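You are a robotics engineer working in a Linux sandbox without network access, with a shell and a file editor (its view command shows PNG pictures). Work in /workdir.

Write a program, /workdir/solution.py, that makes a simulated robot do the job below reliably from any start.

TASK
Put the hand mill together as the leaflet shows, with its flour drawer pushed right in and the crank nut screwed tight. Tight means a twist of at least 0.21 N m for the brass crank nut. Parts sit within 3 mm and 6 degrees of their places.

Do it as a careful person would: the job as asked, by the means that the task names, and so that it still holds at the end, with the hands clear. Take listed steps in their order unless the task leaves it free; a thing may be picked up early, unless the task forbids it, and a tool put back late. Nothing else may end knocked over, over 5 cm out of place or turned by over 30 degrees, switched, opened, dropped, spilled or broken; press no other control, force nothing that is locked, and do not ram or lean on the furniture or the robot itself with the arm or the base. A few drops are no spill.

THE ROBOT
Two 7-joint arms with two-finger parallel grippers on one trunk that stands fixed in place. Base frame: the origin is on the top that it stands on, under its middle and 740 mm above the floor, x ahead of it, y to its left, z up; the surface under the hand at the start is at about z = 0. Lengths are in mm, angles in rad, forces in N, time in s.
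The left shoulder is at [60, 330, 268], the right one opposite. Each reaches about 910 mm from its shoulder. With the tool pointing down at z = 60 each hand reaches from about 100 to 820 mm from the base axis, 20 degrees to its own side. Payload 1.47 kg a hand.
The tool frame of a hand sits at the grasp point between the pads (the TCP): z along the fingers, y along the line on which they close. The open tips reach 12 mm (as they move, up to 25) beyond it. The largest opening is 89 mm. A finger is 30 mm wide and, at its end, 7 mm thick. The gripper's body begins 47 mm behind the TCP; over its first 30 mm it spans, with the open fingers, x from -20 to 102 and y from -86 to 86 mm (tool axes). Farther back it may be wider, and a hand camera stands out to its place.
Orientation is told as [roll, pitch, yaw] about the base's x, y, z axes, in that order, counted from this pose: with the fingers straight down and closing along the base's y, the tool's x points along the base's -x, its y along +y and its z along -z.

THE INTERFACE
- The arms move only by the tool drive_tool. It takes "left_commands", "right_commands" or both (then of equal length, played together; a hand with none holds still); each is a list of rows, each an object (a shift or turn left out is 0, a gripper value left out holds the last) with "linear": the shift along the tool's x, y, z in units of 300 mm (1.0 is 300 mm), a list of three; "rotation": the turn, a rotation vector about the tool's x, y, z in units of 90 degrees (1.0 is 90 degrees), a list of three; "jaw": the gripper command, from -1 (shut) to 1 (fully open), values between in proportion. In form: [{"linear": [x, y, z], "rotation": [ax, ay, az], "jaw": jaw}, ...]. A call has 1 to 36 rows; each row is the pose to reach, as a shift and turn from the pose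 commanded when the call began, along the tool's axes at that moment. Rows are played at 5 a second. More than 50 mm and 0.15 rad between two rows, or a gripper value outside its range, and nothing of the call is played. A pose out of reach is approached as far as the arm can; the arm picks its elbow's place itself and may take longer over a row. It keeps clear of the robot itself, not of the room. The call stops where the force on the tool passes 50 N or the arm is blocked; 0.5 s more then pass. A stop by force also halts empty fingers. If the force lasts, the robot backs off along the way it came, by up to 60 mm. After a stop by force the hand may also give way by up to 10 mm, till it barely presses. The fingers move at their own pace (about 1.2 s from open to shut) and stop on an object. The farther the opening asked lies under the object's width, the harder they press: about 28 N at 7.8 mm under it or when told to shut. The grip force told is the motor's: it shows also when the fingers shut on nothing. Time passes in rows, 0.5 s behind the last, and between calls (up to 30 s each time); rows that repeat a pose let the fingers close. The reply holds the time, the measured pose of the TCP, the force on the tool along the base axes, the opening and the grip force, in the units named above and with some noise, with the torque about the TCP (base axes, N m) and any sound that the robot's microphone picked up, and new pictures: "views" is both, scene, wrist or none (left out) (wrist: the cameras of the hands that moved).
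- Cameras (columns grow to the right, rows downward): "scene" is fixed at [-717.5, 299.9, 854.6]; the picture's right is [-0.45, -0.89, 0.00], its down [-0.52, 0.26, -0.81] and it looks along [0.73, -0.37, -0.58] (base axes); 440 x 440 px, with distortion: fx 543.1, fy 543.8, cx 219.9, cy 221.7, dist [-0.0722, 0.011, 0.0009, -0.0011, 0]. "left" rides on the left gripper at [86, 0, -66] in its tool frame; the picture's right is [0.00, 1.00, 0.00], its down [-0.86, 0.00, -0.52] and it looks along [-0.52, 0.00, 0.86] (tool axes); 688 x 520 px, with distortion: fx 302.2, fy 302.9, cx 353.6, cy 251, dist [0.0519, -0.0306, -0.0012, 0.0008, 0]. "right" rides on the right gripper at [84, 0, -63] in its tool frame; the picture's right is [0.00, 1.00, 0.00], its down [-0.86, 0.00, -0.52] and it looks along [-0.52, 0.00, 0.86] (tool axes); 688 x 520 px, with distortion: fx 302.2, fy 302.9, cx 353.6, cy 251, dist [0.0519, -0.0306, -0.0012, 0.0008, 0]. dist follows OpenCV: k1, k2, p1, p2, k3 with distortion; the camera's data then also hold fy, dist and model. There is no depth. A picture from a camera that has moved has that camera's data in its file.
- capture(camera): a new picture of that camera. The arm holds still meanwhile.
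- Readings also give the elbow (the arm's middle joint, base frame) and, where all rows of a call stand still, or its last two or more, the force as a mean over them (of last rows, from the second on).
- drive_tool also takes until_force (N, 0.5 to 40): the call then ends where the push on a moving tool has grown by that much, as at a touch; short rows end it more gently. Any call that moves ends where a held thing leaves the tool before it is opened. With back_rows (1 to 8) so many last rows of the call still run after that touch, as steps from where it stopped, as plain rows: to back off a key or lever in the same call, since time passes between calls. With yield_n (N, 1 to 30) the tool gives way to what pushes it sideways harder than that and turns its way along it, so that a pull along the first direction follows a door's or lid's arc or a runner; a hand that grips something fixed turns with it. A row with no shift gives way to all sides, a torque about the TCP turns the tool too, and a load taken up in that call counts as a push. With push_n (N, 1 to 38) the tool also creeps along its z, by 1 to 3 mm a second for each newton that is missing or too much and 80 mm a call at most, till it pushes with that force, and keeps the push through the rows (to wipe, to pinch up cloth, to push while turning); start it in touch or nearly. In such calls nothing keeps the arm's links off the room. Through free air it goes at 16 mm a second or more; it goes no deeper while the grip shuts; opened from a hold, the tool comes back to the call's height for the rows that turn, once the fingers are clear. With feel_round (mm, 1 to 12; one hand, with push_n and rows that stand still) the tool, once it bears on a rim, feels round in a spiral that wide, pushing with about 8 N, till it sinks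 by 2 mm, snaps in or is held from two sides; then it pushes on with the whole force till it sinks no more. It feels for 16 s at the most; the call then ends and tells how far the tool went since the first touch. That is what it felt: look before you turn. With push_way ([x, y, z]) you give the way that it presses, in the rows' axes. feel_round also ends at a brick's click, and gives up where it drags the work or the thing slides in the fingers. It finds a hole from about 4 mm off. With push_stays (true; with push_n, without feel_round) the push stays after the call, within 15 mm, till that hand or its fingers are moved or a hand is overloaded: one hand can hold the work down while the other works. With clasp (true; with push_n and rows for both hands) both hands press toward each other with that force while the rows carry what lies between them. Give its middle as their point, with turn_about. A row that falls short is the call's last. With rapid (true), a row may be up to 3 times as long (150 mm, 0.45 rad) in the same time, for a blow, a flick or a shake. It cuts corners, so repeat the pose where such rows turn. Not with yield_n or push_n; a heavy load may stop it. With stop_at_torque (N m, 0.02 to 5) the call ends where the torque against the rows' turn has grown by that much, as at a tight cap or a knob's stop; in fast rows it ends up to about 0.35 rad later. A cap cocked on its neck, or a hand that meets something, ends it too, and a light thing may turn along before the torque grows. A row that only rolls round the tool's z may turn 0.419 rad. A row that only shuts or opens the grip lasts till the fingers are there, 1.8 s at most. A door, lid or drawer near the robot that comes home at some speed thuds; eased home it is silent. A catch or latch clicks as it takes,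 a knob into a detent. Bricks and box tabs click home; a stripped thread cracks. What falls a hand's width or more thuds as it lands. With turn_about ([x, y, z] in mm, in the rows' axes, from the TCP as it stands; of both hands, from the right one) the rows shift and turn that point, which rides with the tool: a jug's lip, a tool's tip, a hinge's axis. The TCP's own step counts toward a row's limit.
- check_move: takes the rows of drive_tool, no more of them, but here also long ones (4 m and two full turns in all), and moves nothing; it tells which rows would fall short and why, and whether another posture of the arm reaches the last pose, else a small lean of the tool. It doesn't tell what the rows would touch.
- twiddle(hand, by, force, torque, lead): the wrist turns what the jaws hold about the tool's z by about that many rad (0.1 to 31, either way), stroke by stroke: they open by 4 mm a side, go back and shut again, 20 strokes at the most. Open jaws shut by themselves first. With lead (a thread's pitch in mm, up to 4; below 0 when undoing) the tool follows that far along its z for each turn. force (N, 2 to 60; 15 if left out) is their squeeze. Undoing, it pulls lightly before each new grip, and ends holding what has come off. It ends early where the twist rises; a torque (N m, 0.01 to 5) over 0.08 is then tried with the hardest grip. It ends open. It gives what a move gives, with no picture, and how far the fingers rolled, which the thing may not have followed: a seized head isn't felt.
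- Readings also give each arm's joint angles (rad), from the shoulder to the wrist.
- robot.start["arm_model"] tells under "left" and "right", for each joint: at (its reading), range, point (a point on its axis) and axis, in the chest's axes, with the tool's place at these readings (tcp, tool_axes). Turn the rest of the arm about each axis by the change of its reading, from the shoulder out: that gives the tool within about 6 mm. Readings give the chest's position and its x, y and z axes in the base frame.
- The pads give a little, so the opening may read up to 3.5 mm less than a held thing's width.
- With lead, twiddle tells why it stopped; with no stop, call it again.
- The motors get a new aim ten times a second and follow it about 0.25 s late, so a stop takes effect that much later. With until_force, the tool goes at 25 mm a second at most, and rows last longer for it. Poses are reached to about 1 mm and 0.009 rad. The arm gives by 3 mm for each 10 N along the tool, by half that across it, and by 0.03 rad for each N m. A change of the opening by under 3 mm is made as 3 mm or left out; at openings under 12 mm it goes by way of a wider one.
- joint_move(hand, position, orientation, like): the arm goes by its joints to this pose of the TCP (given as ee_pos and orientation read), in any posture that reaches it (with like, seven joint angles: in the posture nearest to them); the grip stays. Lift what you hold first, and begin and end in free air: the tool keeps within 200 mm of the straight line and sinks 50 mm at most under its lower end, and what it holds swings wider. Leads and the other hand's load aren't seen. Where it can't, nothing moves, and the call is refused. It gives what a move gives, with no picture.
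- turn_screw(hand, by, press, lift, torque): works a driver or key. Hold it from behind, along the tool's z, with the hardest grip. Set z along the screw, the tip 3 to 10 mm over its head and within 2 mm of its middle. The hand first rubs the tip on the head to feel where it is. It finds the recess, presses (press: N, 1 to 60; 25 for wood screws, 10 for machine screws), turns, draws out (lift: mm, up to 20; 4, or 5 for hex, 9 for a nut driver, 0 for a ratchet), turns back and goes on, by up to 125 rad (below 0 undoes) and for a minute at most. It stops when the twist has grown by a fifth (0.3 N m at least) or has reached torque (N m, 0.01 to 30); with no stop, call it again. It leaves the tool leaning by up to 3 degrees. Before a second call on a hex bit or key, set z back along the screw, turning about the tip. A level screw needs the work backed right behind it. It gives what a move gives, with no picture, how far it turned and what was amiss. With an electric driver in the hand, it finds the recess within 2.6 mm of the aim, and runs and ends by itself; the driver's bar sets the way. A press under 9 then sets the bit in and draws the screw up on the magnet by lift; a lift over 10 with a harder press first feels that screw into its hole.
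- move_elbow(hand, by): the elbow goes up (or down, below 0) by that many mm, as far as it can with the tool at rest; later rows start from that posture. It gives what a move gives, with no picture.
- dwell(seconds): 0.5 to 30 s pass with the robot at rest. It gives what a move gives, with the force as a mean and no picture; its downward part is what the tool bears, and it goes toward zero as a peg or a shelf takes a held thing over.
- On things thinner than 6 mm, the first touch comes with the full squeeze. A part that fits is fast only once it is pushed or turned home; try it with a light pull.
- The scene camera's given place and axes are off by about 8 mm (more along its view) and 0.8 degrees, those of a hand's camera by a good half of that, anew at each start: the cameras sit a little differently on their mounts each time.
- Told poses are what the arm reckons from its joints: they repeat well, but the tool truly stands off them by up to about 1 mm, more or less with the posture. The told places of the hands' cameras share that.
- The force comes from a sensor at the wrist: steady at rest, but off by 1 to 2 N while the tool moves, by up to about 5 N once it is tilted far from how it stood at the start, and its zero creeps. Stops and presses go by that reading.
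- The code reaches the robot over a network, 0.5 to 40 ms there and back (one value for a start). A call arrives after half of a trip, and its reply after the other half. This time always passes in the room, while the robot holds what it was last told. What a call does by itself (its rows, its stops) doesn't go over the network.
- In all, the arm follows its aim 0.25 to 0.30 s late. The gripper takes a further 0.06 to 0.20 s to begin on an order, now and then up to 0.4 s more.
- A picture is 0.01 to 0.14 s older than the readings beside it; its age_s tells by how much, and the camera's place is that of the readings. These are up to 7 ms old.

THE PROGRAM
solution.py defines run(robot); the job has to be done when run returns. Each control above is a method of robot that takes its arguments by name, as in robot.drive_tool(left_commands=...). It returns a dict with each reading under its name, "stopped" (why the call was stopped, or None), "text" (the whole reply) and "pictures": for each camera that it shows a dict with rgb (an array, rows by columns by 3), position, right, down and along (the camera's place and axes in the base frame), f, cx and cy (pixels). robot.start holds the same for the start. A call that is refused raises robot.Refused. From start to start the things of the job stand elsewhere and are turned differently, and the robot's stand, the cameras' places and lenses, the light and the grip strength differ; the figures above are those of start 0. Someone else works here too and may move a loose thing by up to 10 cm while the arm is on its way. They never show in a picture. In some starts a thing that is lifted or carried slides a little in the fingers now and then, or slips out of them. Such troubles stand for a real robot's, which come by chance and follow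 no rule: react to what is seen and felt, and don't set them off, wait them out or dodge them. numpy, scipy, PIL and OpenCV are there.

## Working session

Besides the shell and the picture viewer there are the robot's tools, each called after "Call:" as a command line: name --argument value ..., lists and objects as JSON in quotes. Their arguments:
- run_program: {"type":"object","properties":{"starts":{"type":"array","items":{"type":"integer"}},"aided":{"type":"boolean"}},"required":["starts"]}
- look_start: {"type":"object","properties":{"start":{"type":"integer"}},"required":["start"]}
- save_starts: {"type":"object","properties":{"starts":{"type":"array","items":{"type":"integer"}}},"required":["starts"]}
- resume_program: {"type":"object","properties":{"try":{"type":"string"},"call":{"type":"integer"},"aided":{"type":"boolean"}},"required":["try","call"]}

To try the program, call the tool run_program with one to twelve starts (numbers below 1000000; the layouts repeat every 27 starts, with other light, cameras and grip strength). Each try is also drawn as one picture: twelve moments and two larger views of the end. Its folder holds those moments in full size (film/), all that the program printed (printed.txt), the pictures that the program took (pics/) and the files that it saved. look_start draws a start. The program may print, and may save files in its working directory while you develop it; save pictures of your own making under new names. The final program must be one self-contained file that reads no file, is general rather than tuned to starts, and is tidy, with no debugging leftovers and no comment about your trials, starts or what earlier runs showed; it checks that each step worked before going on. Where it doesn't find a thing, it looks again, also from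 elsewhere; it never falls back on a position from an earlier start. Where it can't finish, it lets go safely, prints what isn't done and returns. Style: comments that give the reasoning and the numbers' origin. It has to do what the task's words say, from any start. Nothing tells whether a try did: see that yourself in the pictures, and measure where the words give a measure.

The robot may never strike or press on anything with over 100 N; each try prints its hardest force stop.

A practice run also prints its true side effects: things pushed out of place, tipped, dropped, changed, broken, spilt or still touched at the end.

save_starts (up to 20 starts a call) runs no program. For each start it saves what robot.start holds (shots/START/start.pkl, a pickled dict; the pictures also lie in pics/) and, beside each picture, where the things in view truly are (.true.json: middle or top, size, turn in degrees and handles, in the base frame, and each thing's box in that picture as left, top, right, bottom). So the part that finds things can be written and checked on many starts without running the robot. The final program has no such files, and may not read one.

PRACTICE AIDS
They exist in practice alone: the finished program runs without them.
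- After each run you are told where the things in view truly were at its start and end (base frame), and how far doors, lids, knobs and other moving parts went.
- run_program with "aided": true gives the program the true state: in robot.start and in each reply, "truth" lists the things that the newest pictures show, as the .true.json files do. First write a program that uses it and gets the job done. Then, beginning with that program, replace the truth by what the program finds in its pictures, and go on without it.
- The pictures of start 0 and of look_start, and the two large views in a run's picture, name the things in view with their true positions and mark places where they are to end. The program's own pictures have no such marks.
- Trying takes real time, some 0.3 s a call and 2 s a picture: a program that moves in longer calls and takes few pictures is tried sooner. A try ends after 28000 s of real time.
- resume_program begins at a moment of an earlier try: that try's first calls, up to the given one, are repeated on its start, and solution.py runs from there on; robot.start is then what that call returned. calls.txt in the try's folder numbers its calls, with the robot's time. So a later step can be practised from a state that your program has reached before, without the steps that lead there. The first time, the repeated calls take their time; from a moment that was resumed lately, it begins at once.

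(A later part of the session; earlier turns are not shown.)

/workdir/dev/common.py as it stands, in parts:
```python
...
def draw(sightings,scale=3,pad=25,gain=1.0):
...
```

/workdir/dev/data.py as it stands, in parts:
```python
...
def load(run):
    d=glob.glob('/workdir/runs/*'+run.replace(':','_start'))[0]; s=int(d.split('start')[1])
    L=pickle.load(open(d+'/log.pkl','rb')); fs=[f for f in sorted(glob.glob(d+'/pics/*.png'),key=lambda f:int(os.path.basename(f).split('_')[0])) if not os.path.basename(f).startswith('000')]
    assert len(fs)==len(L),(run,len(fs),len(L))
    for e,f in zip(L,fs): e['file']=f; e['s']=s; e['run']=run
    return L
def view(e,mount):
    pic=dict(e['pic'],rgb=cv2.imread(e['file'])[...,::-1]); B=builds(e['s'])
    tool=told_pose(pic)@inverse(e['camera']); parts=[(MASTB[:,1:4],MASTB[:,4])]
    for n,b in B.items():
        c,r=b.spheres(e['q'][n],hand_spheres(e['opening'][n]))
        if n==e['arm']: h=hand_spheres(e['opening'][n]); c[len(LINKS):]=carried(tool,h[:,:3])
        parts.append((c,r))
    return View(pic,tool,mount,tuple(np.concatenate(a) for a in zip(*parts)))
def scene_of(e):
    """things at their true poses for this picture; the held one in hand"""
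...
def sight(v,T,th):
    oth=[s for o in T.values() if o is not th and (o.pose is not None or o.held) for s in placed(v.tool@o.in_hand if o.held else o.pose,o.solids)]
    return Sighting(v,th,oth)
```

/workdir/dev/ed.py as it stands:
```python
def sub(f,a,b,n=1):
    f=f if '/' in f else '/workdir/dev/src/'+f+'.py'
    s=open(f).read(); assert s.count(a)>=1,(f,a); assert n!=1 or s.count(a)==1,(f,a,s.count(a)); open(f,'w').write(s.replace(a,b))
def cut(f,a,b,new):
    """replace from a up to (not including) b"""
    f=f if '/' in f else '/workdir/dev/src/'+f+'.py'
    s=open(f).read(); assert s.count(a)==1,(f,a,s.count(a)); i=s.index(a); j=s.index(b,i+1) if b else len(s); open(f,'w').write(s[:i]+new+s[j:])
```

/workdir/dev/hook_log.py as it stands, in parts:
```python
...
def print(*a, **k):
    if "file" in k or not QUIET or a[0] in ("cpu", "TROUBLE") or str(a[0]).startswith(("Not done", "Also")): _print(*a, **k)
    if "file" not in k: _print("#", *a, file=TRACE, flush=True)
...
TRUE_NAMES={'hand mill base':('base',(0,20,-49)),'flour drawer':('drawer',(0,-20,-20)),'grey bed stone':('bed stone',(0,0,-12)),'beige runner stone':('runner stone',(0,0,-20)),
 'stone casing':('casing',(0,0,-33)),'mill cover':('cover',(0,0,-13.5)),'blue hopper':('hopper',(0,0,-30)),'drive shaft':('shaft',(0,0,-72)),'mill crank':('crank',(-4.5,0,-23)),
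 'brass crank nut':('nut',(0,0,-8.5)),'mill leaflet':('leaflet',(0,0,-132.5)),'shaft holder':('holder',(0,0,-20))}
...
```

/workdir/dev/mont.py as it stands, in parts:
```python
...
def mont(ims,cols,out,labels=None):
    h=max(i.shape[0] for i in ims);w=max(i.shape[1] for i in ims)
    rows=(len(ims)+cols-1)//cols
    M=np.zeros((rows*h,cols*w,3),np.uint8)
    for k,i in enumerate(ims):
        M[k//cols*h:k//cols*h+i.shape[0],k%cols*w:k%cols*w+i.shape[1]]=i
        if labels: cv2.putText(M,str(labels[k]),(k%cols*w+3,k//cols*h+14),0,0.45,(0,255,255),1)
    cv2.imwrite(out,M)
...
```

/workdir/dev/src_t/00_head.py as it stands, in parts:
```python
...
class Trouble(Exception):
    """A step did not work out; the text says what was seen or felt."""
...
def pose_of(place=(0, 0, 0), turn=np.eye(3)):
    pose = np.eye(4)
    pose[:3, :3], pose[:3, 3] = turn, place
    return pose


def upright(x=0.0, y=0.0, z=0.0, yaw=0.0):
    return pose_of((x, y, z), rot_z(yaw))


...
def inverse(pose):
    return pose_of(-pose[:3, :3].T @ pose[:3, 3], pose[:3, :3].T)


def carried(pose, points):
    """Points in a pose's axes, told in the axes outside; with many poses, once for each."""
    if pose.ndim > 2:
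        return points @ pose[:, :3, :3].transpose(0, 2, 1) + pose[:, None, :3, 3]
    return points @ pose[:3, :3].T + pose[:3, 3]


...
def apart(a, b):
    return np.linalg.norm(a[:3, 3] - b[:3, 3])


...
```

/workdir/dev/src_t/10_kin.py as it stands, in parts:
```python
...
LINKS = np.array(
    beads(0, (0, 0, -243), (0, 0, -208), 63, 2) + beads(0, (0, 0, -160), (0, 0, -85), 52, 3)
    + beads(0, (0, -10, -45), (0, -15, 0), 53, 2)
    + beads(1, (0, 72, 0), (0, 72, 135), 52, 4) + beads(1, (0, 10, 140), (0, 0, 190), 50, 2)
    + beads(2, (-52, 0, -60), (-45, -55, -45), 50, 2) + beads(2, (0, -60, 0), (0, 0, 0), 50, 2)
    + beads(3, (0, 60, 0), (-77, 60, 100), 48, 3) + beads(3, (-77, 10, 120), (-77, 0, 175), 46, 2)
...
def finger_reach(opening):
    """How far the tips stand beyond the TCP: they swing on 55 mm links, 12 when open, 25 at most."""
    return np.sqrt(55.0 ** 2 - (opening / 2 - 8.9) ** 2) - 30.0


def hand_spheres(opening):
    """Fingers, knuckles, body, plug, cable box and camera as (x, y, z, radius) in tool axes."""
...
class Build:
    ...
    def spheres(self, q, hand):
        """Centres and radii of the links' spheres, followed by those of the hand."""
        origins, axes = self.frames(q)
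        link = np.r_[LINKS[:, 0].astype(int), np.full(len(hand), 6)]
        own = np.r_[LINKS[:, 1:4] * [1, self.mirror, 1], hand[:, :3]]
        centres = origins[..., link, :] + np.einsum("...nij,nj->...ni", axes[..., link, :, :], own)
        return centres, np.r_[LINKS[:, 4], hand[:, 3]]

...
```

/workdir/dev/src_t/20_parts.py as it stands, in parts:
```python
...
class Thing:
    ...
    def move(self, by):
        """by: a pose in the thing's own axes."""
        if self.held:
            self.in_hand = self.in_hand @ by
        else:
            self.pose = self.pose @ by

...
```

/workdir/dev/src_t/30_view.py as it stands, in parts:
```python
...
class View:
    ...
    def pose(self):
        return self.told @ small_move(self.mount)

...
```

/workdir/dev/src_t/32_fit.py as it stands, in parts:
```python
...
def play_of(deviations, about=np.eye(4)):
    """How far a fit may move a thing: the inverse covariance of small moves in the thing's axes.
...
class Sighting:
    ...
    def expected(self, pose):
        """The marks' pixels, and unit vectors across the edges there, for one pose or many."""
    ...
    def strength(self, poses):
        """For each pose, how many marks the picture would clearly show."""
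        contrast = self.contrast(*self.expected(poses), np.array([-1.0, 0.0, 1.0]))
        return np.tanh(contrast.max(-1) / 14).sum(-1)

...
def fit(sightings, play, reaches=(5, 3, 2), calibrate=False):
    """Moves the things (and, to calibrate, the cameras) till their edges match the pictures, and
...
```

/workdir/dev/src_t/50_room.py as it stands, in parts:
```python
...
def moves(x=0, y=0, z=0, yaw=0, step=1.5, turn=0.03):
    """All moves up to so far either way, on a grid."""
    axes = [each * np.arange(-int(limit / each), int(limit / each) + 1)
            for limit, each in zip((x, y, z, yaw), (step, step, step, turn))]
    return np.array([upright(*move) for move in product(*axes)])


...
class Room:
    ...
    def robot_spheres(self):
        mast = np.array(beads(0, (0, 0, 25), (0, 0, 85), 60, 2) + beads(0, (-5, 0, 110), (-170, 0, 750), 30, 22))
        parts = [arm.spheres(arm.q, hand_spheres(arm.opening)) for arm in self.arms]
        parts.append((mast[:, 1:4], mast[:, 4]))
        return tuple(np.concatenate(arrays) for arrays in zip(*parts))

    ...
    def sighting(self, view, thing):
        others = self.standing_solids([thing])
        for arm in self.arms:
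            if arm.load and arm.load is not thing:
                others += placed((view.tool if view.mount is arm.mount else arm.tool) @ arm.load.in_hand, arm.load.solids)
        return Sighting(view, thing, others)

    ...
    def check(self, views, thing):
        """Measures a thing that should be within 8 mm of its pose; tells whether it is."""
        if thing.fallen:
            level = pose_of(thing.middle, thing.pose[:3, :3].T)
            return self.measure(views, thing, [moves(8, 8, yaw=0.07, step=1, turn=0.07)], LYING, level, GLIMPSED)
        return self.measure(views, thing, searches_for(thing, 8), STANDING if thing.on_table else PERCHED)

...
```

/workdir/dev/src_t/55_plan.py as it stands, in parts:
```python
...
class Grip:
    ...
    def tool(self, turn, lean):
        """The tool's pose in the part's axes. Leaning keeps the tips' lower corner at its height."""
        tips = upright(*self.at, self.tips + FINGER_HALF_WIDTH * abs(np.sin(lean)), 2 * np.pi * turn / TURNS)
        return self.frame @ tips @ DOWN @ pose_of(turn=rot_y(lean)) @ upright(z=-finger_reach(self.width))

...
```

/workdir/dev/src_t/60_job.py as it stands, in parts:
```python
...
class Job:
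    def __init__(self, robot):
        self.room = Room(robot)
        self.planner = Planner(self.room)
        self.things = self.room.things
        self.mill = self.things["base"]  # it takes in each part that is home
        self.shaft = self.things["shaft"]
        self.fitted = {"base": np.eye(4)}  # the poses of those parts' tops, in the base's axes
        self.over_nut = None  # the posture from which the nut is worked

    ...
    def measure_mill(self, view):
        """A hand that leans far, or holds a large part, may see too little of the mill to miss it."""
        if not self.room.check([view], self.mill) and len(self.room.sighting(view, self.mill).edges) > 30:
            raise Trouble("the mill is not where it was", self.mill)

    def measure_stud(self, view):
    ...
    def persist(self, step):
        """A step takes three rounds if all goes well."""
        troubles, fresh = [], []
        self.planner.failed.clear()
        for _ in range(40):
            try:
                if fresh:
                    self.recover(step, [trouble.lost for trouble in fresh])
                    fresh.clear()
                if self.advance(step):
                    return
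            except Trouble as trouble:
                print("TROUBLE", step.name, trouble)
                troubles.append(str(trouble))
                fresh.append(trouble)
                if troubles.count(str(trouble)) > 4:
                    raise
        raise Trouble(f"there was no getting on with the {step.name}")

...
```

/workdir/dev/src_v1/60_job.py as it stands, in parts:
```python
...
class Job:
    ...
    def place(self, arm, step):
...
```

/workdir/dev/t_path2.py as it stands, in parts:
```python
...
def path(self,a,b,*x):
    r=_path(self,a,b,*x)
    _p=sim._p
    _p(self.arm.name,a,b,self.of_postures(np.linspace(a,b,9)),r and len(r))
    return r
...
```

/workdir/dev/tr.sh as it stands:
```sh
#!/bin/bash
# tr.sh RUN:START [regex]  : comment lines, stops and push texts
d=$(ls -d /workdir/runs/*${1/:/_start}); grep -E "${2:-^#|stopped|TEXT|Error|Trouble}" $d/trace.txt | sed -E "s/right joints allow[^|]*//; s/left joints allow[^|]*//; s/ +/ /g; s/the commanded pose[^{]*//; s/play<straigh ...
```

View /workdir/dev/v.png

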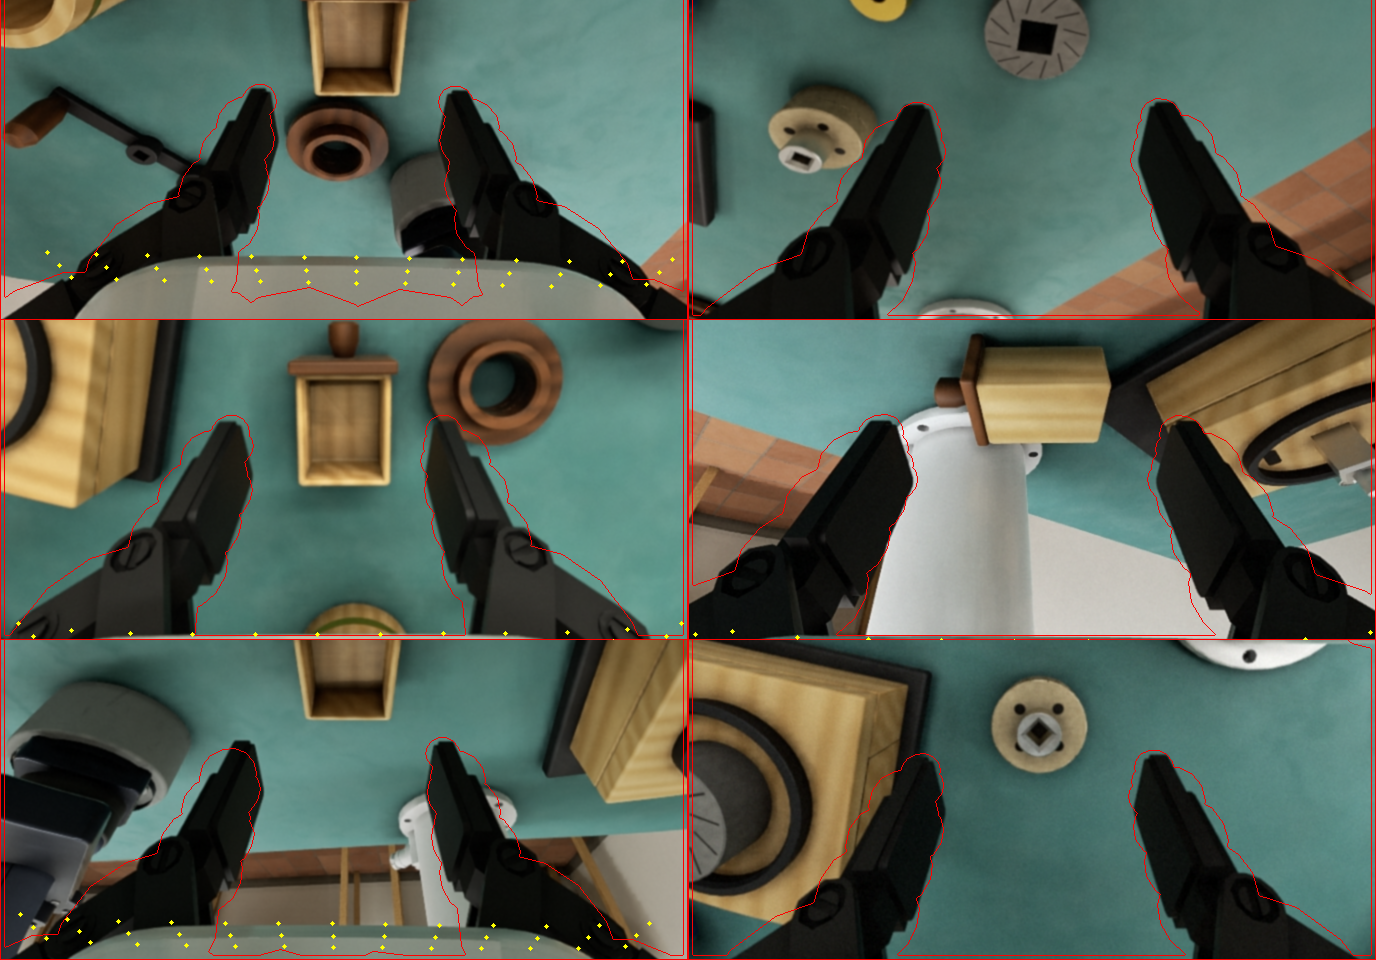

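```bash
cd /workdir/dev; cat > e.py <<'E'
from ed import *
sub('50_room','''        parts = [arm.spheres(arm.q, hand_spheres(arm.opening)) for arm in self.arms]
''','''        # A camera that sits far back sees the front edge of its gripper's body.
        edge = [(12, y, -57.5, 10) for y in range(-40, 41, 8)]
        parts = [arm.spheres(arm.q, np.r_[hand_spheres(arm.opening), edge]) for arm in self.arms]
''')
sub('60_job','''        """A hand that leans far, or holds a large part, may see too little of the mill to miss it."""
        if not self.room.check([view], self.mill) and len(self.room.sighting(view, self.mill).edges) > 30:
            raise Trouble("the mill is not where it was", self.mill)
''','''        """A hand that leans far, or holds a large part, may see too little of the mill to miss it;
        so it does if the mill was missed once and then found in the same place."""
        if self.room.check([view], self.mill) or len(self.room.sighting(view, self.mill).edges) <= 30:
            return
        if not any(apart(self.mill.pose, pose) < 8 for pose in self.mill_missed_at):
            self.mill_missed_at.append(self.mill.pose)
            raise Trouble("the mill is not where it was", self.mill)
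''')
sub('60_job','''        self.over_nut = None  #''','''        self.mill_missed_at = []  # during the present step
        self.over_nut = None  #''')
sub('60_job','''        self.planner.failed.clear()
''','''        self.planner.failed.clear()
        self.mill_missed_at.clear()
''')
sub('/workdir/dev/data.py','''        c,r=b.spheres(e['q'][n],hand_spheres(e['opening'][n]))
        if n==e['arm']: h=hand_spheres(e['opening'][n]); c[len(LINKS):]=carried(tool,h[:,:3])''','''        h=np.r_[hand_spheres(e['opening'][n]),[(12, y, -57.5, 10) for y in range(-40, 41, 8)]]; c,r=b.spheres(e['q'][n],h)
        if n==e['arm']: c[len(LINKS):]=carried(tool,h[:,:3])''')
E
python3 e.py; ./tr.sh 037:17 '.' 200 | grep -B22 -A3 "caught on its slot" | head -60;  ./tr.sh 037:17 '^# (plan|apron|push|drawer sits|.* short|TROUBLE)' 150
```

```text
# m check drawer 1.0 [-2.5 2.5 -0.3] [-0. 0. -0.01]
193 t=360.2 r go<close_on 1 aim [166.7 -96.2 110. ] off [-0.2 -0.3 0.1] [2. 3. 3.] F [-0.2 -0.3 -0.2] M [ 0.04 -0.03 -0.01] w 70.4 
194 t=364.8 r close_on<pick 20  aim [166.7 -96.2 33.7] off [-0. 0.5 -0.1] [-0. -2. 0.] F [ 0.1 -0.1 0.4] M [ 0.04 -0.02 -0.02] w 70.4 
195 t=366.6 r play<grip<close_on<pick 1 aim [166.7 -96.2 33.7] off [0.5 0.3 0. ] [-0. -2. 0.] F [ 0.1 -0.4 0.8] M [ 0.04 -0.02 -0.02] w 56.0 
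196 t=369.1 r go<pick 10 aim [166.7 -96.2 110. ] off [ 0.2 -0.1 -0.7] [-0. -2. 0.] F [-0.3 -0.1 -0.3] M [ 0.03 -0.06 0. ] w 56.0 
# m measure_held drawer 0.64 [-1. 0.2 2.1] [-0. -0.02 0. ]
198 t=371.5 r leg<leg<<genexpr><try_travel 0 aim [ 207.3 -137.8 171.2] off [0.1 0.3 0. ] [ 2. 4. -2.] F [ 0. -0.2 -0.3] M [ 0.03 -0.01 -0.03] w 56.0 
199 t=373.4 r leg<leg<<genexpr><try_travel 0 aim [ 228.9 -190.1 229.4] off [-0.4 -0.3 -0.1] [-4. -1. -2.] F [0. 0. 0.] M [ 0. -0.04 -0.02] w 56.0 
200 t=375.6 r leg<leg<<genexpr><try_travel 0 aim [ 217.7 -228.3 190.4] off [-0.3 0.5 0.4] [-5. 1. -3.] F [ 0. -0.3 -0.3] M [ 0.06 0. -0.02] w 56.0 
201 t=377.1 r leg<leg<leg<<genexpr> 0 aim [ 212.2 -265. 160.2] off [-0.4 0.6 0.5] [-2. -2. -1.] F [ 0. -0.4 0. ] M [ 0.07 -0.02 -0.01] w 56.0 
202 t=378.5 r leg<leg<leg<<genexpr> 0 aim [ 198.1 -314.8 131. ] off [ 0.1 -0.2 0.2] [ 2. -1. 1.] F [-0.1 0. -0.1] M [ 0.03 -0.04 0. ] w 56.0 
203 t=379.4 r leg<<genexpr><try_travel<bring 0 aim [ 198.1 -314.8 101. ] off [0.8 0.3 0.4] [ 3. -1. -1.] F [ 0. 0. -0.1] M [ 0.03 -0.02 0. ] w 56.0 
# m measure_held drawer 0.0 [-0. 0. 0.] [0. 0. 0.]
# m measure_held drawer 0.73 [-0.6 0.1 5. ] [ 0. -0. -0.]
# m check base 0.88 [ 1.3 1.3 -0.1] [0. 0. 0.]
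205 t=380.3 r go<fit_drawer 1 aim [ 201.3 -314. 105.7] off [ 0.2 0.4 -0.4] [ 2. -6. -3.] F [-0.1 -0.2 -0.4] M [ 0.05 -0.02 -0.01] w 56.0 
206 t=382.3 r go<fit_drawer 6 aim [ 201.4 -314. 61.7] off [0.3 0.3 0.3] [-1. -0. -4.] F [-0.1 -0.3 -0.1] M [ 0.06 -0.03 -0.02] w 56.0 
207 t=385.2 r fit_drawer<advance 12  aim [ 201.4 -314. 52.7] off [ 0.9 -0.2 -1.9] [ 0. -2. -2.] F [-0.2 -0.5 0.8] M [ 0.04 -0.1 -0.03] w 56.0 stopped in row 12 (right hand): touch 
# apron -0.18737814806459596
208 t=385.9 r go<fit_drawer 1 aim [ 201.4 -314. 55.5] off [0.3 1. 0.1] [-1. -0. -4.] F [-0.1 -0.2 -0.3] M [ 0.04 -0.04 -0.01] w 56.0 
209 t=387.8 r fit_drawer<advance 15  aim [ 213.7 -302.3 55.5] off [12.7 0.8 6.4] [ 0. 4. -6.] F [-0.8 -0.5 0.4] M [ 0.02 -0.08 0.04] w 56.0 stopped in row 7 (right hand): touch 
210 t=388.5 r go<fit_drawer 1 aim [ 201.4 -314. 55.5] off [-0. 0.2 -1.3] [-2. 2. 9.] F [ 0.1 -0.1 -0.2] M [ 0.03 -0.02 -0.02] w 56.0 
# TROUBLE drawer the drawer caught on its slot
211 t=395.0 r play<rise<recover<_recover2 13  aim [ 201.4 -314. 205.5] off [ 1.2 -0.1 -0.4] [-2. 2. 9.] F [-0.1 -0.2 -0.1] M [ 0.05 -0.04 -0.01] w 56.0 
# m check base 1.0 [-0.3 -0. -0.1] [-0. 0. 0.]
# m check runner stone 0.87 [0.2 0.4 0.1] [ 0. -0. -0.07]
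# plan drawer (np.float64(5.5), 'right', np.float64(0.4), array([ 0.82, -0.25, -0.03, 2.66, 0.36, 1.02, -2.48])) False
# TROUBLE drawer the drawer slipped out of the fingers
# TROUBLE -> drawer [ 81. -232. 40.] err [ 1. 2. -0.] tilt 174/175 call 47
# plan drawer (np.float64(2.0), 'left', np.float64(0.26), array([-0.58, 0.34, -0.93, 2.24, 0.71, 0.54, 2.63])) False
# plan drawer None drawer
# plan drawer (np.float64(9.0), 'right', np.float64(0.4), array([ 2.23, -0.24, -0.23, 2.8 , 2.42, -0.73, -0.95])) drawer
# TROUBLE drawer the drawer slipped out of the fingers
# TROUBLE -> drawer [ 140. -106. 0.] err [0. 3. 0.] tilt 0/0 call 158
# plan drawer (np.float64(9.9), 'right', np.float64(0.4), array([ 2.53, -0.29, -0.5 , 2.83, 2.32, -0.77, -0.88])) drawer
# plan drawer (np.float64(6.7), 'right', np.float64(0.4), array([ 1.93, -0.47, -0.97, 2.68, -0.16, 1.08, -2.37])) False
# apron -0.18737814806459596
# TROUBLE drawer the drawer caught on its slot
# plan drawer (np.float64(8.8), 'right', np.float64(0.4), array([ 2.23, -0.24, -0.23, 2.8 , 2.42, -0.73, -0.95])) drawer
# plan drawer (np.float64(5.5), 'right', np.float64(0.4), array([ 0.97, 0.74, 0.18, 1.43, 0.28, 0.74, -1.07])) False
# apron -0.20317717490773646
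# pushed 3.371637985518758
# drawer sits [ 0. -70.2 15. 0. 0. 0. ]
# plan bed stone (np.float64(3.4), 'right', np.float64(0.0), array([ 0.32, 0.42, -0.01, 1.83, 0. , 0.89, 0.38])) False
# bed stone short 20.3 [-0.4 -0.4 -0.3]
# bed stone short -0.0 [-1. -0.4 0.8]
# plan runner stone (np.float64(2.6), 'right', np.float64(0.0), array([-0.07, -0.15, -0.01, 2.58, -0. , 0.71, -0.42])) False
# runner stone short 10.6 [-1.7 -2.1 -0.4]
# runner stone short 12.6 [-0.3 -0.1 -1.6]
# runner stone short 0.8 [-0.2 -0.2 -1.6]
# plan casing (np.float64(2.2), 'right', np.float64(0.0), array([ 0.94, 0.1 , -0.14, 2.29, 0.02, 0.75, 0. ])) False
# casing short 6.3 [-0.4 -0.9 0.4]
# casing short 0.7 [ 0. -0.4 0.8]
# plan cover (np.float64(1.6), 'right', np.float64(0.0), array([ 1.31, -0.11, 0.01, 2.54, 0. , 0.71, 0.53])) False
# cover short 4.1 [-0.5 -0.1 1.4]
# cover short 3.4 [-0.6 -0.2 1.4]
# cover short 1.8 [0. 0. 0.7]
# plan hopper (np.float64(0.9), 'right', np.float64(0.0), array([ 0.4 , -0.07, 0.04, 2.45, 0. , 0.77, 0.04])) False
# plan hopper (np.float64(0.9), 'right', np.float64(0.0), array([ 0.46, -0.05, -0.04, 2.43, -0. , 0.76, 0.42])) False
# TROUBLE hopper the hopper slipped out of the fingers
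# TROUBLE -> hopper [ 466. -179. 18.] err [1. 1. 2.] tilt 60/59 call 467
# plan hopper (np.float64(1.7), 'right', np.float64(0.2), array([-0.08, 1.03, 0.17, 0.97, 0.3 , 1.93, -0.23])) False
# hopper short 0.8 [-0.6 -0.5 0.8]
# plan shaft (np.float64(1.1), 'right', np.float64(0.0), array([-0.07, 0.53, 0.03, 1.42, -0.01, 1.19, 0.08])) False
# shaft short 80.2 [-0.5 0. -1.1]
# shaft short -0.7 [-0.6 -0.5 0.8]
# plan crank (np.float64(2.0), 'right', np.float64(0.0), array([ 1.03, 0.52, 0.05, 1.68, -0.03, 0.94, -1.53])) False
# crank short 0.6 [-0.5 -0.6 0.9]
# plan nut (np.float64(1.4), 'right', np.float64(0.0), array([ 0.19, 0.32, -0.06, 1.99, 0.03, 0.83, 0.11])) False
# nut short 0.6 [-0.4 -0.8 0.5]
```

```bash
cd /workdir/dev; for s in 15 17 21 25 26 5; do echo "== $s"; ./tr.sh 037:$s '^# (apron|push|drawer sits|.* short|to go|crank to)' 150 | sed -E 's/\[[^]]*\]$/&/; s/ short / /' | awk '{ if ($2=="drawer"||$2=="pushed"||$2=="apron"||$2=="to"|| $3=="to") printf "%s | ", substr($0,3,45); else {gsub(/\[.*/,""); printf "%s| ", substr($0,3)} } END {print ""}' | sed -E 's/([0-9]\.[0-9]{2})[0-9]+/\1/g'; done; ./tr.sh 037:17 '.' 200 | grep -B12 -A8 "# pushed"
```

```text
== 15
apron 0.73 | pushed -1.65 | drawer sits [ 0. -71.86 15. 0. 0. 0. ] | bed stone 19.4 | bed stone 0.2 | runner stone 0.9 | casing 5.6 | casing 0.1 | cover -0.4 | hopper 0.8 | shaft -1.0 | crank -0.8 | nut 0.9 | to go 0.74 | crank to turn 3.54 | crank to turn 0.31 | crank to turn 0.02 | crank to turn 3.36 | crank to turn 0.07 | crank to turn 0.00 | 
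== 17
apron -0.18 | apron -0.20 | pushed 3.37 | drawer sits [ 0. -70.2 15. 0. 0. 0. ] | bed stone 20.3 | bed stone -0.0 | runner stone 10.6 | runner stone 12.6 | runner stone 0.8 | casing 6.3 | casing 0.7 | cover 4.1 | cover 3.4 | cover 1.8 | hopper 0.8 | shaft 80.2 | shaft -0.7 | crank 0.6 | nut 0.6 | to go 0.85 | crank to turn 2.80 | crank to turn 0.03 | crank to turn 3.13 | crank to turn 0.04 | 
== 21
apron 1.38 | pushed 0.41 | drawer sits [ 0.81 -68.99 15.02 -0. 0. 0. ] | bed stone 1.1 | runner stone 0.9 | casing 0.1 | cover 2.7 | hopper 1.3 | shaft -1.1 | crank 1.1 | nut 0.9 | to go 0.97 | crank to turn 2.82 | crank to turn 0.05 | crank to turn 2.99 | crank to turn 0.01 | 
== 25
apron 0.70 | pushed 0.12 | drawer sits [ 0.47 -70.95 14.74 0. -0. 0. ] | bed stone 22.1 | bed stone 1.4 | runner stone 9.1 | runner stone 0.7 | casing 5.8 | casing 3.3 | casing 0.2 | cover 3.8 | cover -0.4 | hopper 0.5 | shaft -0.8 | crank 0.4 | nut 0.5 | to go 0.34 | crank to turn 4.30 | crank to turn 1.18 | crank to turn 0.09 | crank to turn 0.41 | crank to turn 0.10 | crank to turn 0.02 | 
== 26
apron 0.76 | pushed -0.02 | drawer sits [ 0.58 -69.49 15. -0. 0. 0. ] | bed stone 0.1 | runner stone 4.6 | runner stone 1.4 | casing 1.1 | cover -0.3 | hopper -0.2 | shaft -2.6 | crank 0.1 | nut 0.6 | to go 0.07 | crank to turn 5.27 | crank to turn 2.13 | crank to turn 0.10 | crank to turn 3.29 | crank to turn 0.03 | 
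== 5
apron 1.86 | pushed -2.16 | drawer sits [ -0.34 -70.99 15.12 -0. -0. -0.  | bed stone 21.8 | bed stone 1.4 | runner stone 10.1 | runner stone 11.5 | runner stone 1.3 | casing 5.9 | casing 0.5 | cover 3.5 | cover 0.4 | hopper 1.0 | shaft -13.2 | crank 1.0 | nut 1.0 | to go -0.15 | crank to turn 0.73 | crank to turn 0.03 | crank to turn 0.88 | crank to turn 0.01 | 
307 t=539.8 r play<grip<let_go<fit_drawer 1 aim [ 211.8 -303.3 50. ] off [ 0.2 0. -0.5] [ 4. -1. 4.] F [-0.3 -0.4 0.3] M [ 0.08 -0.08 -0.01] w 64.8 
308 t=541.5 r go<let_go 6 aim [ 211.8 -303.3 110. ] off [0.9 0.6 0.2] [ 4. -3. 4.] F [-0.3 -0.4 0.2] M [ 0.07 -0.05 -0.03] w 64.8 
309 t=543.7 r play<grip<go_to_push<push_drawer 1 aim [ 211.8 -303.3 110. ] off [0.8 0.5 0.4] [ 4. -1. 4.] F [-0.3 -0.4 0.2] M [ 0.08 -0.06 -0.02] w 12.0 
310 t=546.0 r leg<<genexpr><try_travel<go_to_push 0 aim [ 196. -292.5 212.5] off [-0.1 0.2 -0.5] [-4. -0. -3.] F [-0.4 -0.3 0.3] M [ 0.03 -0.07 -0.02] w 12.0 
311 t=549.3 r leg<<genexpr><try_travel<go_to_push 0 aim [ 284.8 -647.1 223.5] off [0.4 0.2 0. ] [4. 4. 2.] F [-0.2 -0.4 0.4] M [ 0.06 -0.04 -0.01] w 12.0 
312 t=550.9 r leg<leg<<genexpr><try_travel 0 aim [ 293.2 -423.4 149.1] off [0.7 0.6 0. ] [ 1. -3. 2.] F [-0.2 -0.4 0.4] M [ 0.07 -0.08 -0.04] w 12.0 
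313 t=552.5 r leg<leg<<genexpr><try_travel 0 aim [ 182.1 -331.3 128.5] off [-0. 0.7 -0.1] [-3. -2. -2.] F [-0.2 -0.1 0.2] M [ 0.04 -0.05 0. ] w 12.0 
# m check base 0.82 [-0.5 -6. -0.5] [ 0. 0. -0.]
315 t=553.3 r go<push_drawer 1 aim [ 176.9 -334.6 127.9] off [ 0.3 0. -0.5] [ 0. -2. -5.] F [-0.2 -0.1 0.3] M [ 0.04 -0.05 -0.01] w 12.0 
316 t=556.7 r push_drawer<advance 14  aim [ 177. -334.6 72.9] off [ 0.4 -0.1 0.3] [ 1. 0. -5.] F [-0.4 -0.4 0.3] M [ 0.06 -0.08 -0.01] w 12.0 
317 t=560.8 r push_drawer<advance 18  aim [ 208.4 -305.2 73.6] off [ 0. 0.4 -0.8] [-1. 0. -1.] F [-0.4 -0.3 0.4] M [ 0.07 -0.08 0. ] w 12.0 
318 t=564.6 r push_drawer<advance 16  aim [ 222.3 -292.2 73.7] off [3.6 0.2 0.9] [-1. 2. -1.] F [-0.9 -1.3 0.8] M [ 0.04 -0.05 0. ] w 12.0 stopped in row 16 (right hand): touch 
# pushed 3.371637985518758
319 t=565.3 r go<push_drawer 1 aim [ 215.1 -298.6 74.2] off [-0.3 -0.5 0.2] [ 0. -2. 0.] F [-0.2 -0.2 0.5] M [ 0.05 -0.05 -0.01] w 12.0 
320 t=566.4 r go<push_drawer 3 aim [ 215.1 -298.6 129.2] off [-0.4 0.1 0.7] [ 2. -4. 0.] F [-0.3 -0.3 0.3] M [ 0.06 -0.07 -0.01] w 12.0 
# m check base 0.96 [-0.4 5.4 -0.2] [-0. 0. 0.]
# m push_drawer drawer 0.0 [0. 0. 0.] [0. 0. 0.]
# drawer sits [ 0. -70.2 15. 0. 0. 0. ]
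# plan bed stone (np.float64(3.4), 'right', np.float64(0.0), array([ 0.32, 0.42, -0.01, 1.83, 0. , 0.89, 0.38])) False
322 t=568.3 r play<grip<pick<fetch 1 aim [ 215.1 -298.6 129.2] off [-0.4 -0.3 0.2] [ 0. -2. 0.] F [-0.3 -0.2 0.3] M [ 0.05 -0.07 0. ] w 73.6 
323 t=571.0 r leg<<genexpr><try_travel<travel 0 aim [ 539.9 -339.8 403.5] off [0.1 0.6 0.3] [1. 1. 5.] F [-0.3 -0.2 0.4] M [ 0.04 -0.03 0.01] w 73.6 
```

```bash
cd /workdir/dev; ./tr.sh 037:5 '.' 200 | grep -B22 -A8 "# shaft short" | cut -c1-190; export OMP_NUM_THREADS=1 OPENBLAS_NUM_THREADS=1; cat > t_e.py <<'E'
from data import *
ims=[]
L=load('037:17')
for e in L:
    if e['call'] in (314,321):
        T=scene_of(e); v=view(e,e['mount']); th=T['base']; th.pose=e['poses']['base']; T['drawer'].pose=e['poses']['drawer']
        s=sight(v,T,th); srch=moves(y=8,step=1); print(len(s.edges), s.strength(s.pose@srch).round()); ims.append(draw([s],scale=500,pad=225))
L=load('037:5')
for e in [e for e in L if e['load'] and e['load'][0]=='shaft']:
        T=scene_of(e); v=view(e,e['mount']); th=T['shaft']; print(e['call'],e['load'][1][:3,3],th.in_hand[:3,3])
        s=sight(v,T,th); ims.append(draw([s],scale=400,pad=60))
mont(ims,3,'v.png')
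E
python3 t_e.py 2>&1 | tail -30
```

```text
# m check holder 1.0 [ 0.3 -0.4 0. ] [0. 0. 0.]
204 t=336.0 r go<close_on 1 aim [ 706.7 -301.1 193. ] off [-0.4 0.4 0.4] [ 3. -0. -2.] F [ 0.1 0.5 -0.4] M [-0.08 0.02 0.01] w 34.6 
205 t=339.8 r close_on<pick 16  aim [ 706.7 -301.1 133. ] off [ 0. -0.2 0.5] [ 3. -0. -2.] F [ 0.2 0.4 -0.3] M [-0.06 0.03 0.02] w 34.6 
206 t=341.1 r play<grip<close_on<pick 1 aim [ 706.7 -301.1 133. ] off [ 0. -0.1 0.5] [ 3. -0. -2.] F [0. 0.1 0. ] M [-0.06 0.01 0.02] w 14.4 
207 t=343.2 r go<pick 8 aim [ 706.7 -301.1 193. ] off [-0.1 -0.2 0.4] [ 3. -0. -2.] F [ 0.2 0.5 -1.9] M [-0.07 0.02 0.01] w 14.4 
# m measure_held shaft 0.75 [-0. -0. 3.6] [-0. 0. 0.]
209 t=344.2 r leg<leg<leg<leg 0 aim [ 675.7 -308.1 234.3] off [-0.2 0. 0.4] [-3. -4. 2.] F [ 0.4 1. -2.4] M [-0.17 0.06 0.02] w 14.4 
210 t=345.1 r leg<leg<leg<leg 0 aim [ 639.6 -315.6 270.5] off [-0.1 -0.7 -0.3] [ 1. -4. 2.] F [ 0. 0.3 -1.1] M [-0.05 0.01 0. ] w 14.4 
211 t=346.0 r leg<leg<leg<leg 0 aim [ 599.7 -322.2 300.9] off [-0.5 -0.3 -0.1] [2. 0. 1.] F [ 0.1 0.1 -1.8] M [-0.02 0.02 0.01] w 14.4 
212 t=346.9 r leg<leg<leg<leg 0 aim [ 556.9 -328.1 325. ] off [-0.2 0.1 -0.6] [ 1. 2. -0.] F [ 0.4 1.1 -1.3] M [-0.18 0.06 0. ] w 14.4 
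213 t=347.8 r leg<leg<leg<leg 0 aim [ 512.2 -333. 342.7] off [-0.3 0. 0.3] [ 2. -4. 2.] F [ 0.1 0.3 -1.8] M [-0.05 0.03 0. ] w 14.4 
214 t=348.7 r leg<leg<leg<leg 0 aim [ 466.5 -337.1 353.6] off [-0.1 0. 0.6] [4. 2. 1.] F [ 0.2 0.3 -1.7] M [-0.06 0.03 0.01] w 14.4 
215 t=349.6 r leg<leg<leg<leg 0 aim [ 420.9 -340.3 357.8] off [ 0.4 -0.4 0.1] [ 2. -3. 3.] F [ 0.1 0.3 -2. ] M [-0.05 0.02 0.02] w 14.4 
216 t=350.5 r leg<leg<leg<leg 0 aim [ 376.5 -342.8 355.5] off [-0.2 -0.1 -0.1] [ 1. -0. -2.] F [ 0.4 0.4 -2.2] M [-0.06 0.07 0.01] w 14.4 
# m measure_held shaft 0.56 [-0. 0. 0.5] [ 0. -0. -0.]
# m check base 0.96 [0.3 0. 0.4] [-0. 0. -0.]
218 t=351.5 r go<lower_home 1 aim [ 376.6 -342.5 356.4] off [-0.1 0.3 0.4] [ 1. -0. -2.] F [ 0.1 0.2 -2. ] M [-0.03 0.01 0.02] w 14.4 
219 t=353.6 r lower_home<fit_part 8  aim [ 376.6 -342.2 326.4] off [-0.2 0. 0.2] [ 1. -0. -2.] F [ 0.1 0.3 -1.8] M [-0.06 0.02 0.02] w 14.4 
220 t=361.3 r lower<lower_home 36  aim [ 376.6 -342.2 283.5] off [ 0.2 -0.3 -0. ] [ 1. -0. -2.] F [ 0.1 0.4 -2. ] M [-0.07 0.01 0.02] w 14.4 
221 t=369.1 r lower<lower_home 36  aim [ 376.6 -342.2 240.5] off [-0.1 -0.3 0.6] [ 1. -0. -2.] F [ 0.4 0.2 -1.9] M [-0.06 0.01 0.02] w 14.4 
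222 t=370.6 r lower<lower_home 5  aim [ 376.6 -342.2 234.6] off [ 0.2 -0.1 -0.4] [ 1. -0. -2.] F [ 0.2 0.2 -1.2] M [-0.08 0.05 0.01] w 14.4 
# m measure_held shaft 0.75 [0. 0.2 9.8] [ 0. -0. -0.]
# shaft short -13.2 [ 0.2 0.2 -1.2]
224 t=371.8 r play<grip<let_go<fit_part 1 aim [ 376.6 -342.2 234.6] off [ 0.2 -0.1 -0.4] [ 1. -0. -2.] F [ 0.1 0.4 -0.4] M [-0.07 0.01 0.01] w 23.6 
225 t=374.3 r go<let_go 10 aim [ 376.6 -342.2 352.6] off [ 0.1 -0.4 -0.2] [ 1. -0. -2.] F [ 0.2 0.6 -0.3] M [-0.09 0.04 0.01] w 23.6 
# m check base 0.96 [ 0. -0.3 -0. ] [ 0. 0. -0.]
# m fit_part shaft 1.0 [-0.3 0.3 0. ] [-0. 0. -0.]
# shaft sits [ 0.14 0.72 110. -0.01 0. -0. ]
# plan crank (np.float64(2.2), 'right', np.float64(0.2), array([ 1.22, 0.54, -0.03, 1.69, 0.25, 0.81, 2.02])) False
227 t=375.9 r play<grip<pick<fetch 1 aim [ 376.6 -342.2 352.6] off [ 0.1 -0.4 -0. ] [ 1. -0. -2.] F [ 0.4 0.5 -0.5] M [-0.08 0.05 0.01] w 39.5 
228 t=378.6 r leg<leg<<genexpr><try_travel 0 aim [455.4 -42.3 270.9] off [0.5 0.7 0.2] [2. 4. 2.] F [ 0.4 0.2 -0.3] M [-0.03 0.06 0.02] w 39.5 
9 [5. 7. 7. 6. 6. 6. 6. 6. 6. 6. 5. 5. 5. 5. 5. 5. 5.]
58 [35. 35. 36. 37. 39. 37. 38. 40. 41. 42. 42. 40. 47. 49. 50. 41. 34.]
208 [ -0.03   0.   124.5 ] [ -0.03   0.   124.6 ]
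217 [ -0.03  -0.01 128.14] [ -0.03  -0.01 125.6 ]
223 [ -0.03   0.   128.68] [ -0.03   0.   125.  ]
```

View /workdir/dev/v.png

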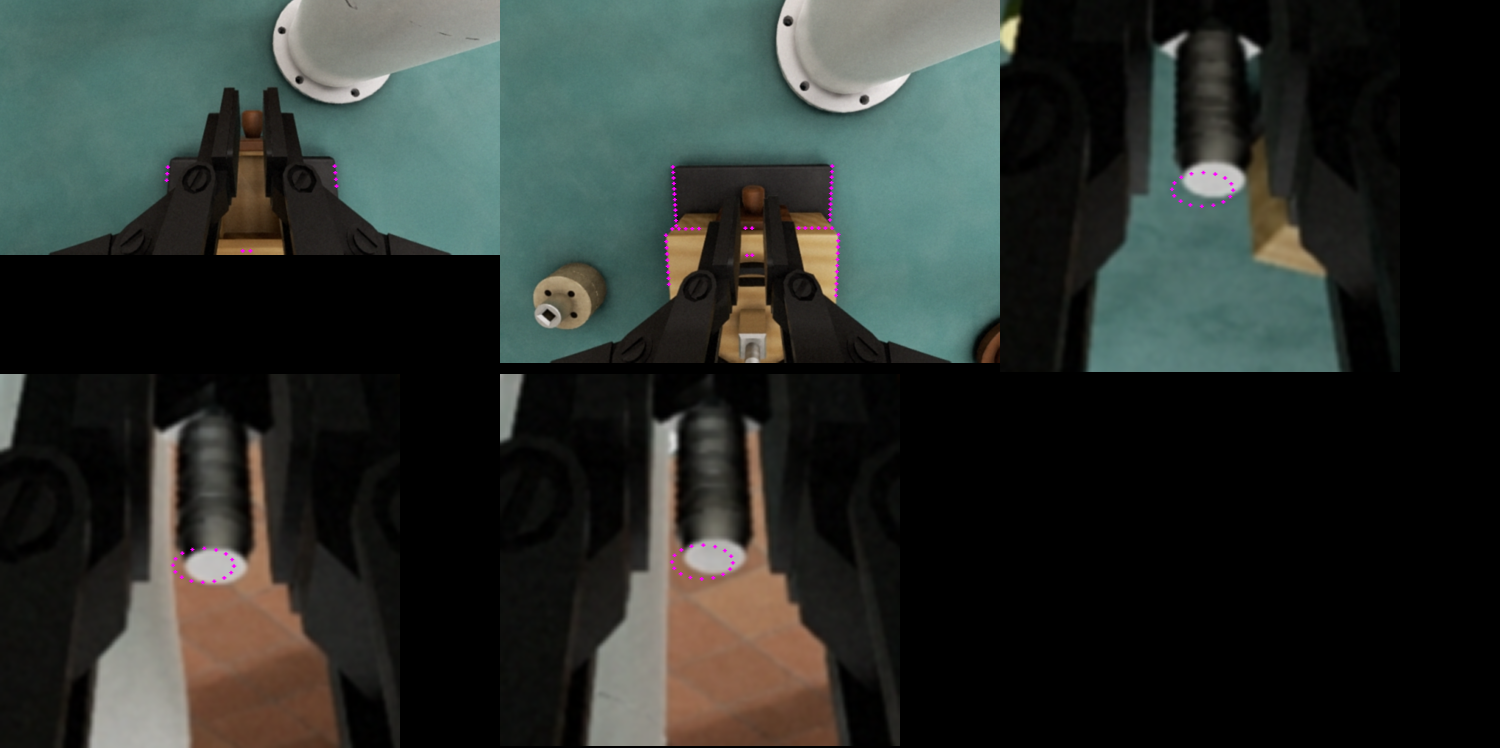

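```bash
cd /workdir/dev; export OMP_NUM_THREADS=1 OPENBLAS_NUM_THREADS=1; cat > t_e.py <<'E'
from data import *
rows=[]; ims=[]
for d in sorted(glob.glob('/workdir/runs/019*')+glob.glob('/workdir/runs/02[0-9]*')+glob.glob('/workdir/runs/03[0-7]*')):
    r=os.path.basename(d).replace('_start',':')
    try: L=load(r)
    except Exception as x: continue
    for e in [e for e in L if e['load'] and e['load'][0]=='shaft' and e['truth'] and any(t['name']=='drive shaft' for t in e['truth'])]:
        T=scene_of(e); v=view(e,e['mount']); th=T['shaft']; true=th.in_hand.copy(); out=[]
        ih=e['load'][1].copy(); ih[:3,3]=[0,0,124.5] if abs(ih[2,2])>.999 else ih[:3,3]
        for ys,step in (([0],0),([-1,-.5,0,.5,1],0),([-1,-.5,0,.5,1],-1)):
            th.in_hand=ih.copy(); th.edges[:,10]=step
            pads=inverse(ih)@upright(z=finger_reach(14.2)-6); play={th:play_of([.5,.3,5,.003,.003,.003],pads)}
            srch=np.array([pose_of(-s*v.tool[2,:3]*[1,0,1]+[0,y,0]) for s in np.arange(-5,40,.5) for y in ys]); srch=pads@srch@inverse(pads)
            s=sight(v,T,th)
            if len(s.edges)<8: out+=[np.nan]*2; continue
            th.move(srch[s.strength(s.pose@srch).argmax()]); fit([s],play,(3,)); s=sight(v,T,th); sh=fit([s],play,(3,2))
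            out+=[sh,th.in_hand[2,3]-true[2,3]]
        rows.append(out)
        if np.nanmax(np.abs(out[1::2]))>2.5: print(r,e['call'],np.round(out,2))
rows=np.array(rows); print(len(rows),np.nanmean(rows[:,::2],0),np.nanstd(rows[:,1::2],0),np.nanmin(rows[:,::2],0))
E
python3 t_e.py 2>&1 | tail -30
```

```text
021:20 213 [0.31 5.74 0.62 5.25 0.62 5.25]
021:20 224 [ 0.75 31.24  0.69 31.06  0.62 31.35]
021:20 227 [ 0.81 31.94  0.81 31.77  0.27 32.79]
021:20 231 [ 0.88 31.06  0.88 31.39  0.56 31.91]
022:18 198 [0.5  3.15 0.67 3.09 0.81 0.09]
022:18 201 [0.38 3.42 0.5  3.41 1.   0.47]
022:18 205 [ 0.5   3.39  0.5   3.63  0.62 14.91]
022:23 189 [0.69 3.71 0.62 3.67 0.44 3.74]
024:3 155 [ 1.   71.66  1.   71.66  0.56 71.38]
024:6 89 [ 0.62 70.98  0.38 70.17  0.64 70.35]
030:25 284 [ 0.5   2.73  0.69  2.58  0.81 12.68]
030:25 289 [0.5  3.74 1.   0.67 1.   0.67]
037:17 508 [1.   0.22 0.69 2.84 1.   0.22]
037:21 264 [1.   2.64 1.   2.62 1.   2.62]
037:21 273 [0.31 4.67 0.5  4.17 1.   1.19]
037:25 385 [ 0.5   2.4   0.62  2.21  0.69 13.54]
037:25 391 [0.44 3.29 1.   0.2  1.   0.2 ]
037:26 252 [0.81 1.97 0.44 5.04 0.81 1.97]
037:5 208 [0.44 4.12 1.   0.87 1.   0.87]
037:5 217 [ 0.56  2.67  1.   -0.11  1.   -0.11]
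037:5 223 [0.5  3.68 1.   0.48 1.   0.48]
49 [0.8  0.86 0.87] [15.23 15.23 15.45] [0.31 0.38 0.27]
```

```bash
cd /workdir/dev; export OMP_NUM_THREADS=1 OPENBLAS_NUM_THREADS=1; cat > t_e2.py <<'E'
from data import *
ims=[]
for r,c in (('022:18',205),('022:23',189),('030:25',284),('037:25',385),('037:17',508),('037:26',252),('037:21',264),('037:21',273)):
    e=[e for e in load(r) if e['call']==c][0]
    T=scene_of(e); v=view(e,e['mount']); th=T['shaft']; th.fallen=True
    s=sight(v,T,th); p=s.expected(s.pose)[0]; s.edges=s.edges[s.edges[:,2]>115]; ims.append(draw([s],scale=480,pad=22,gain=1.3))
mont(ims,8,'v.png')
E
python3 t_e2.py 2>&1 | tail -30
```

```text
(no output)
```

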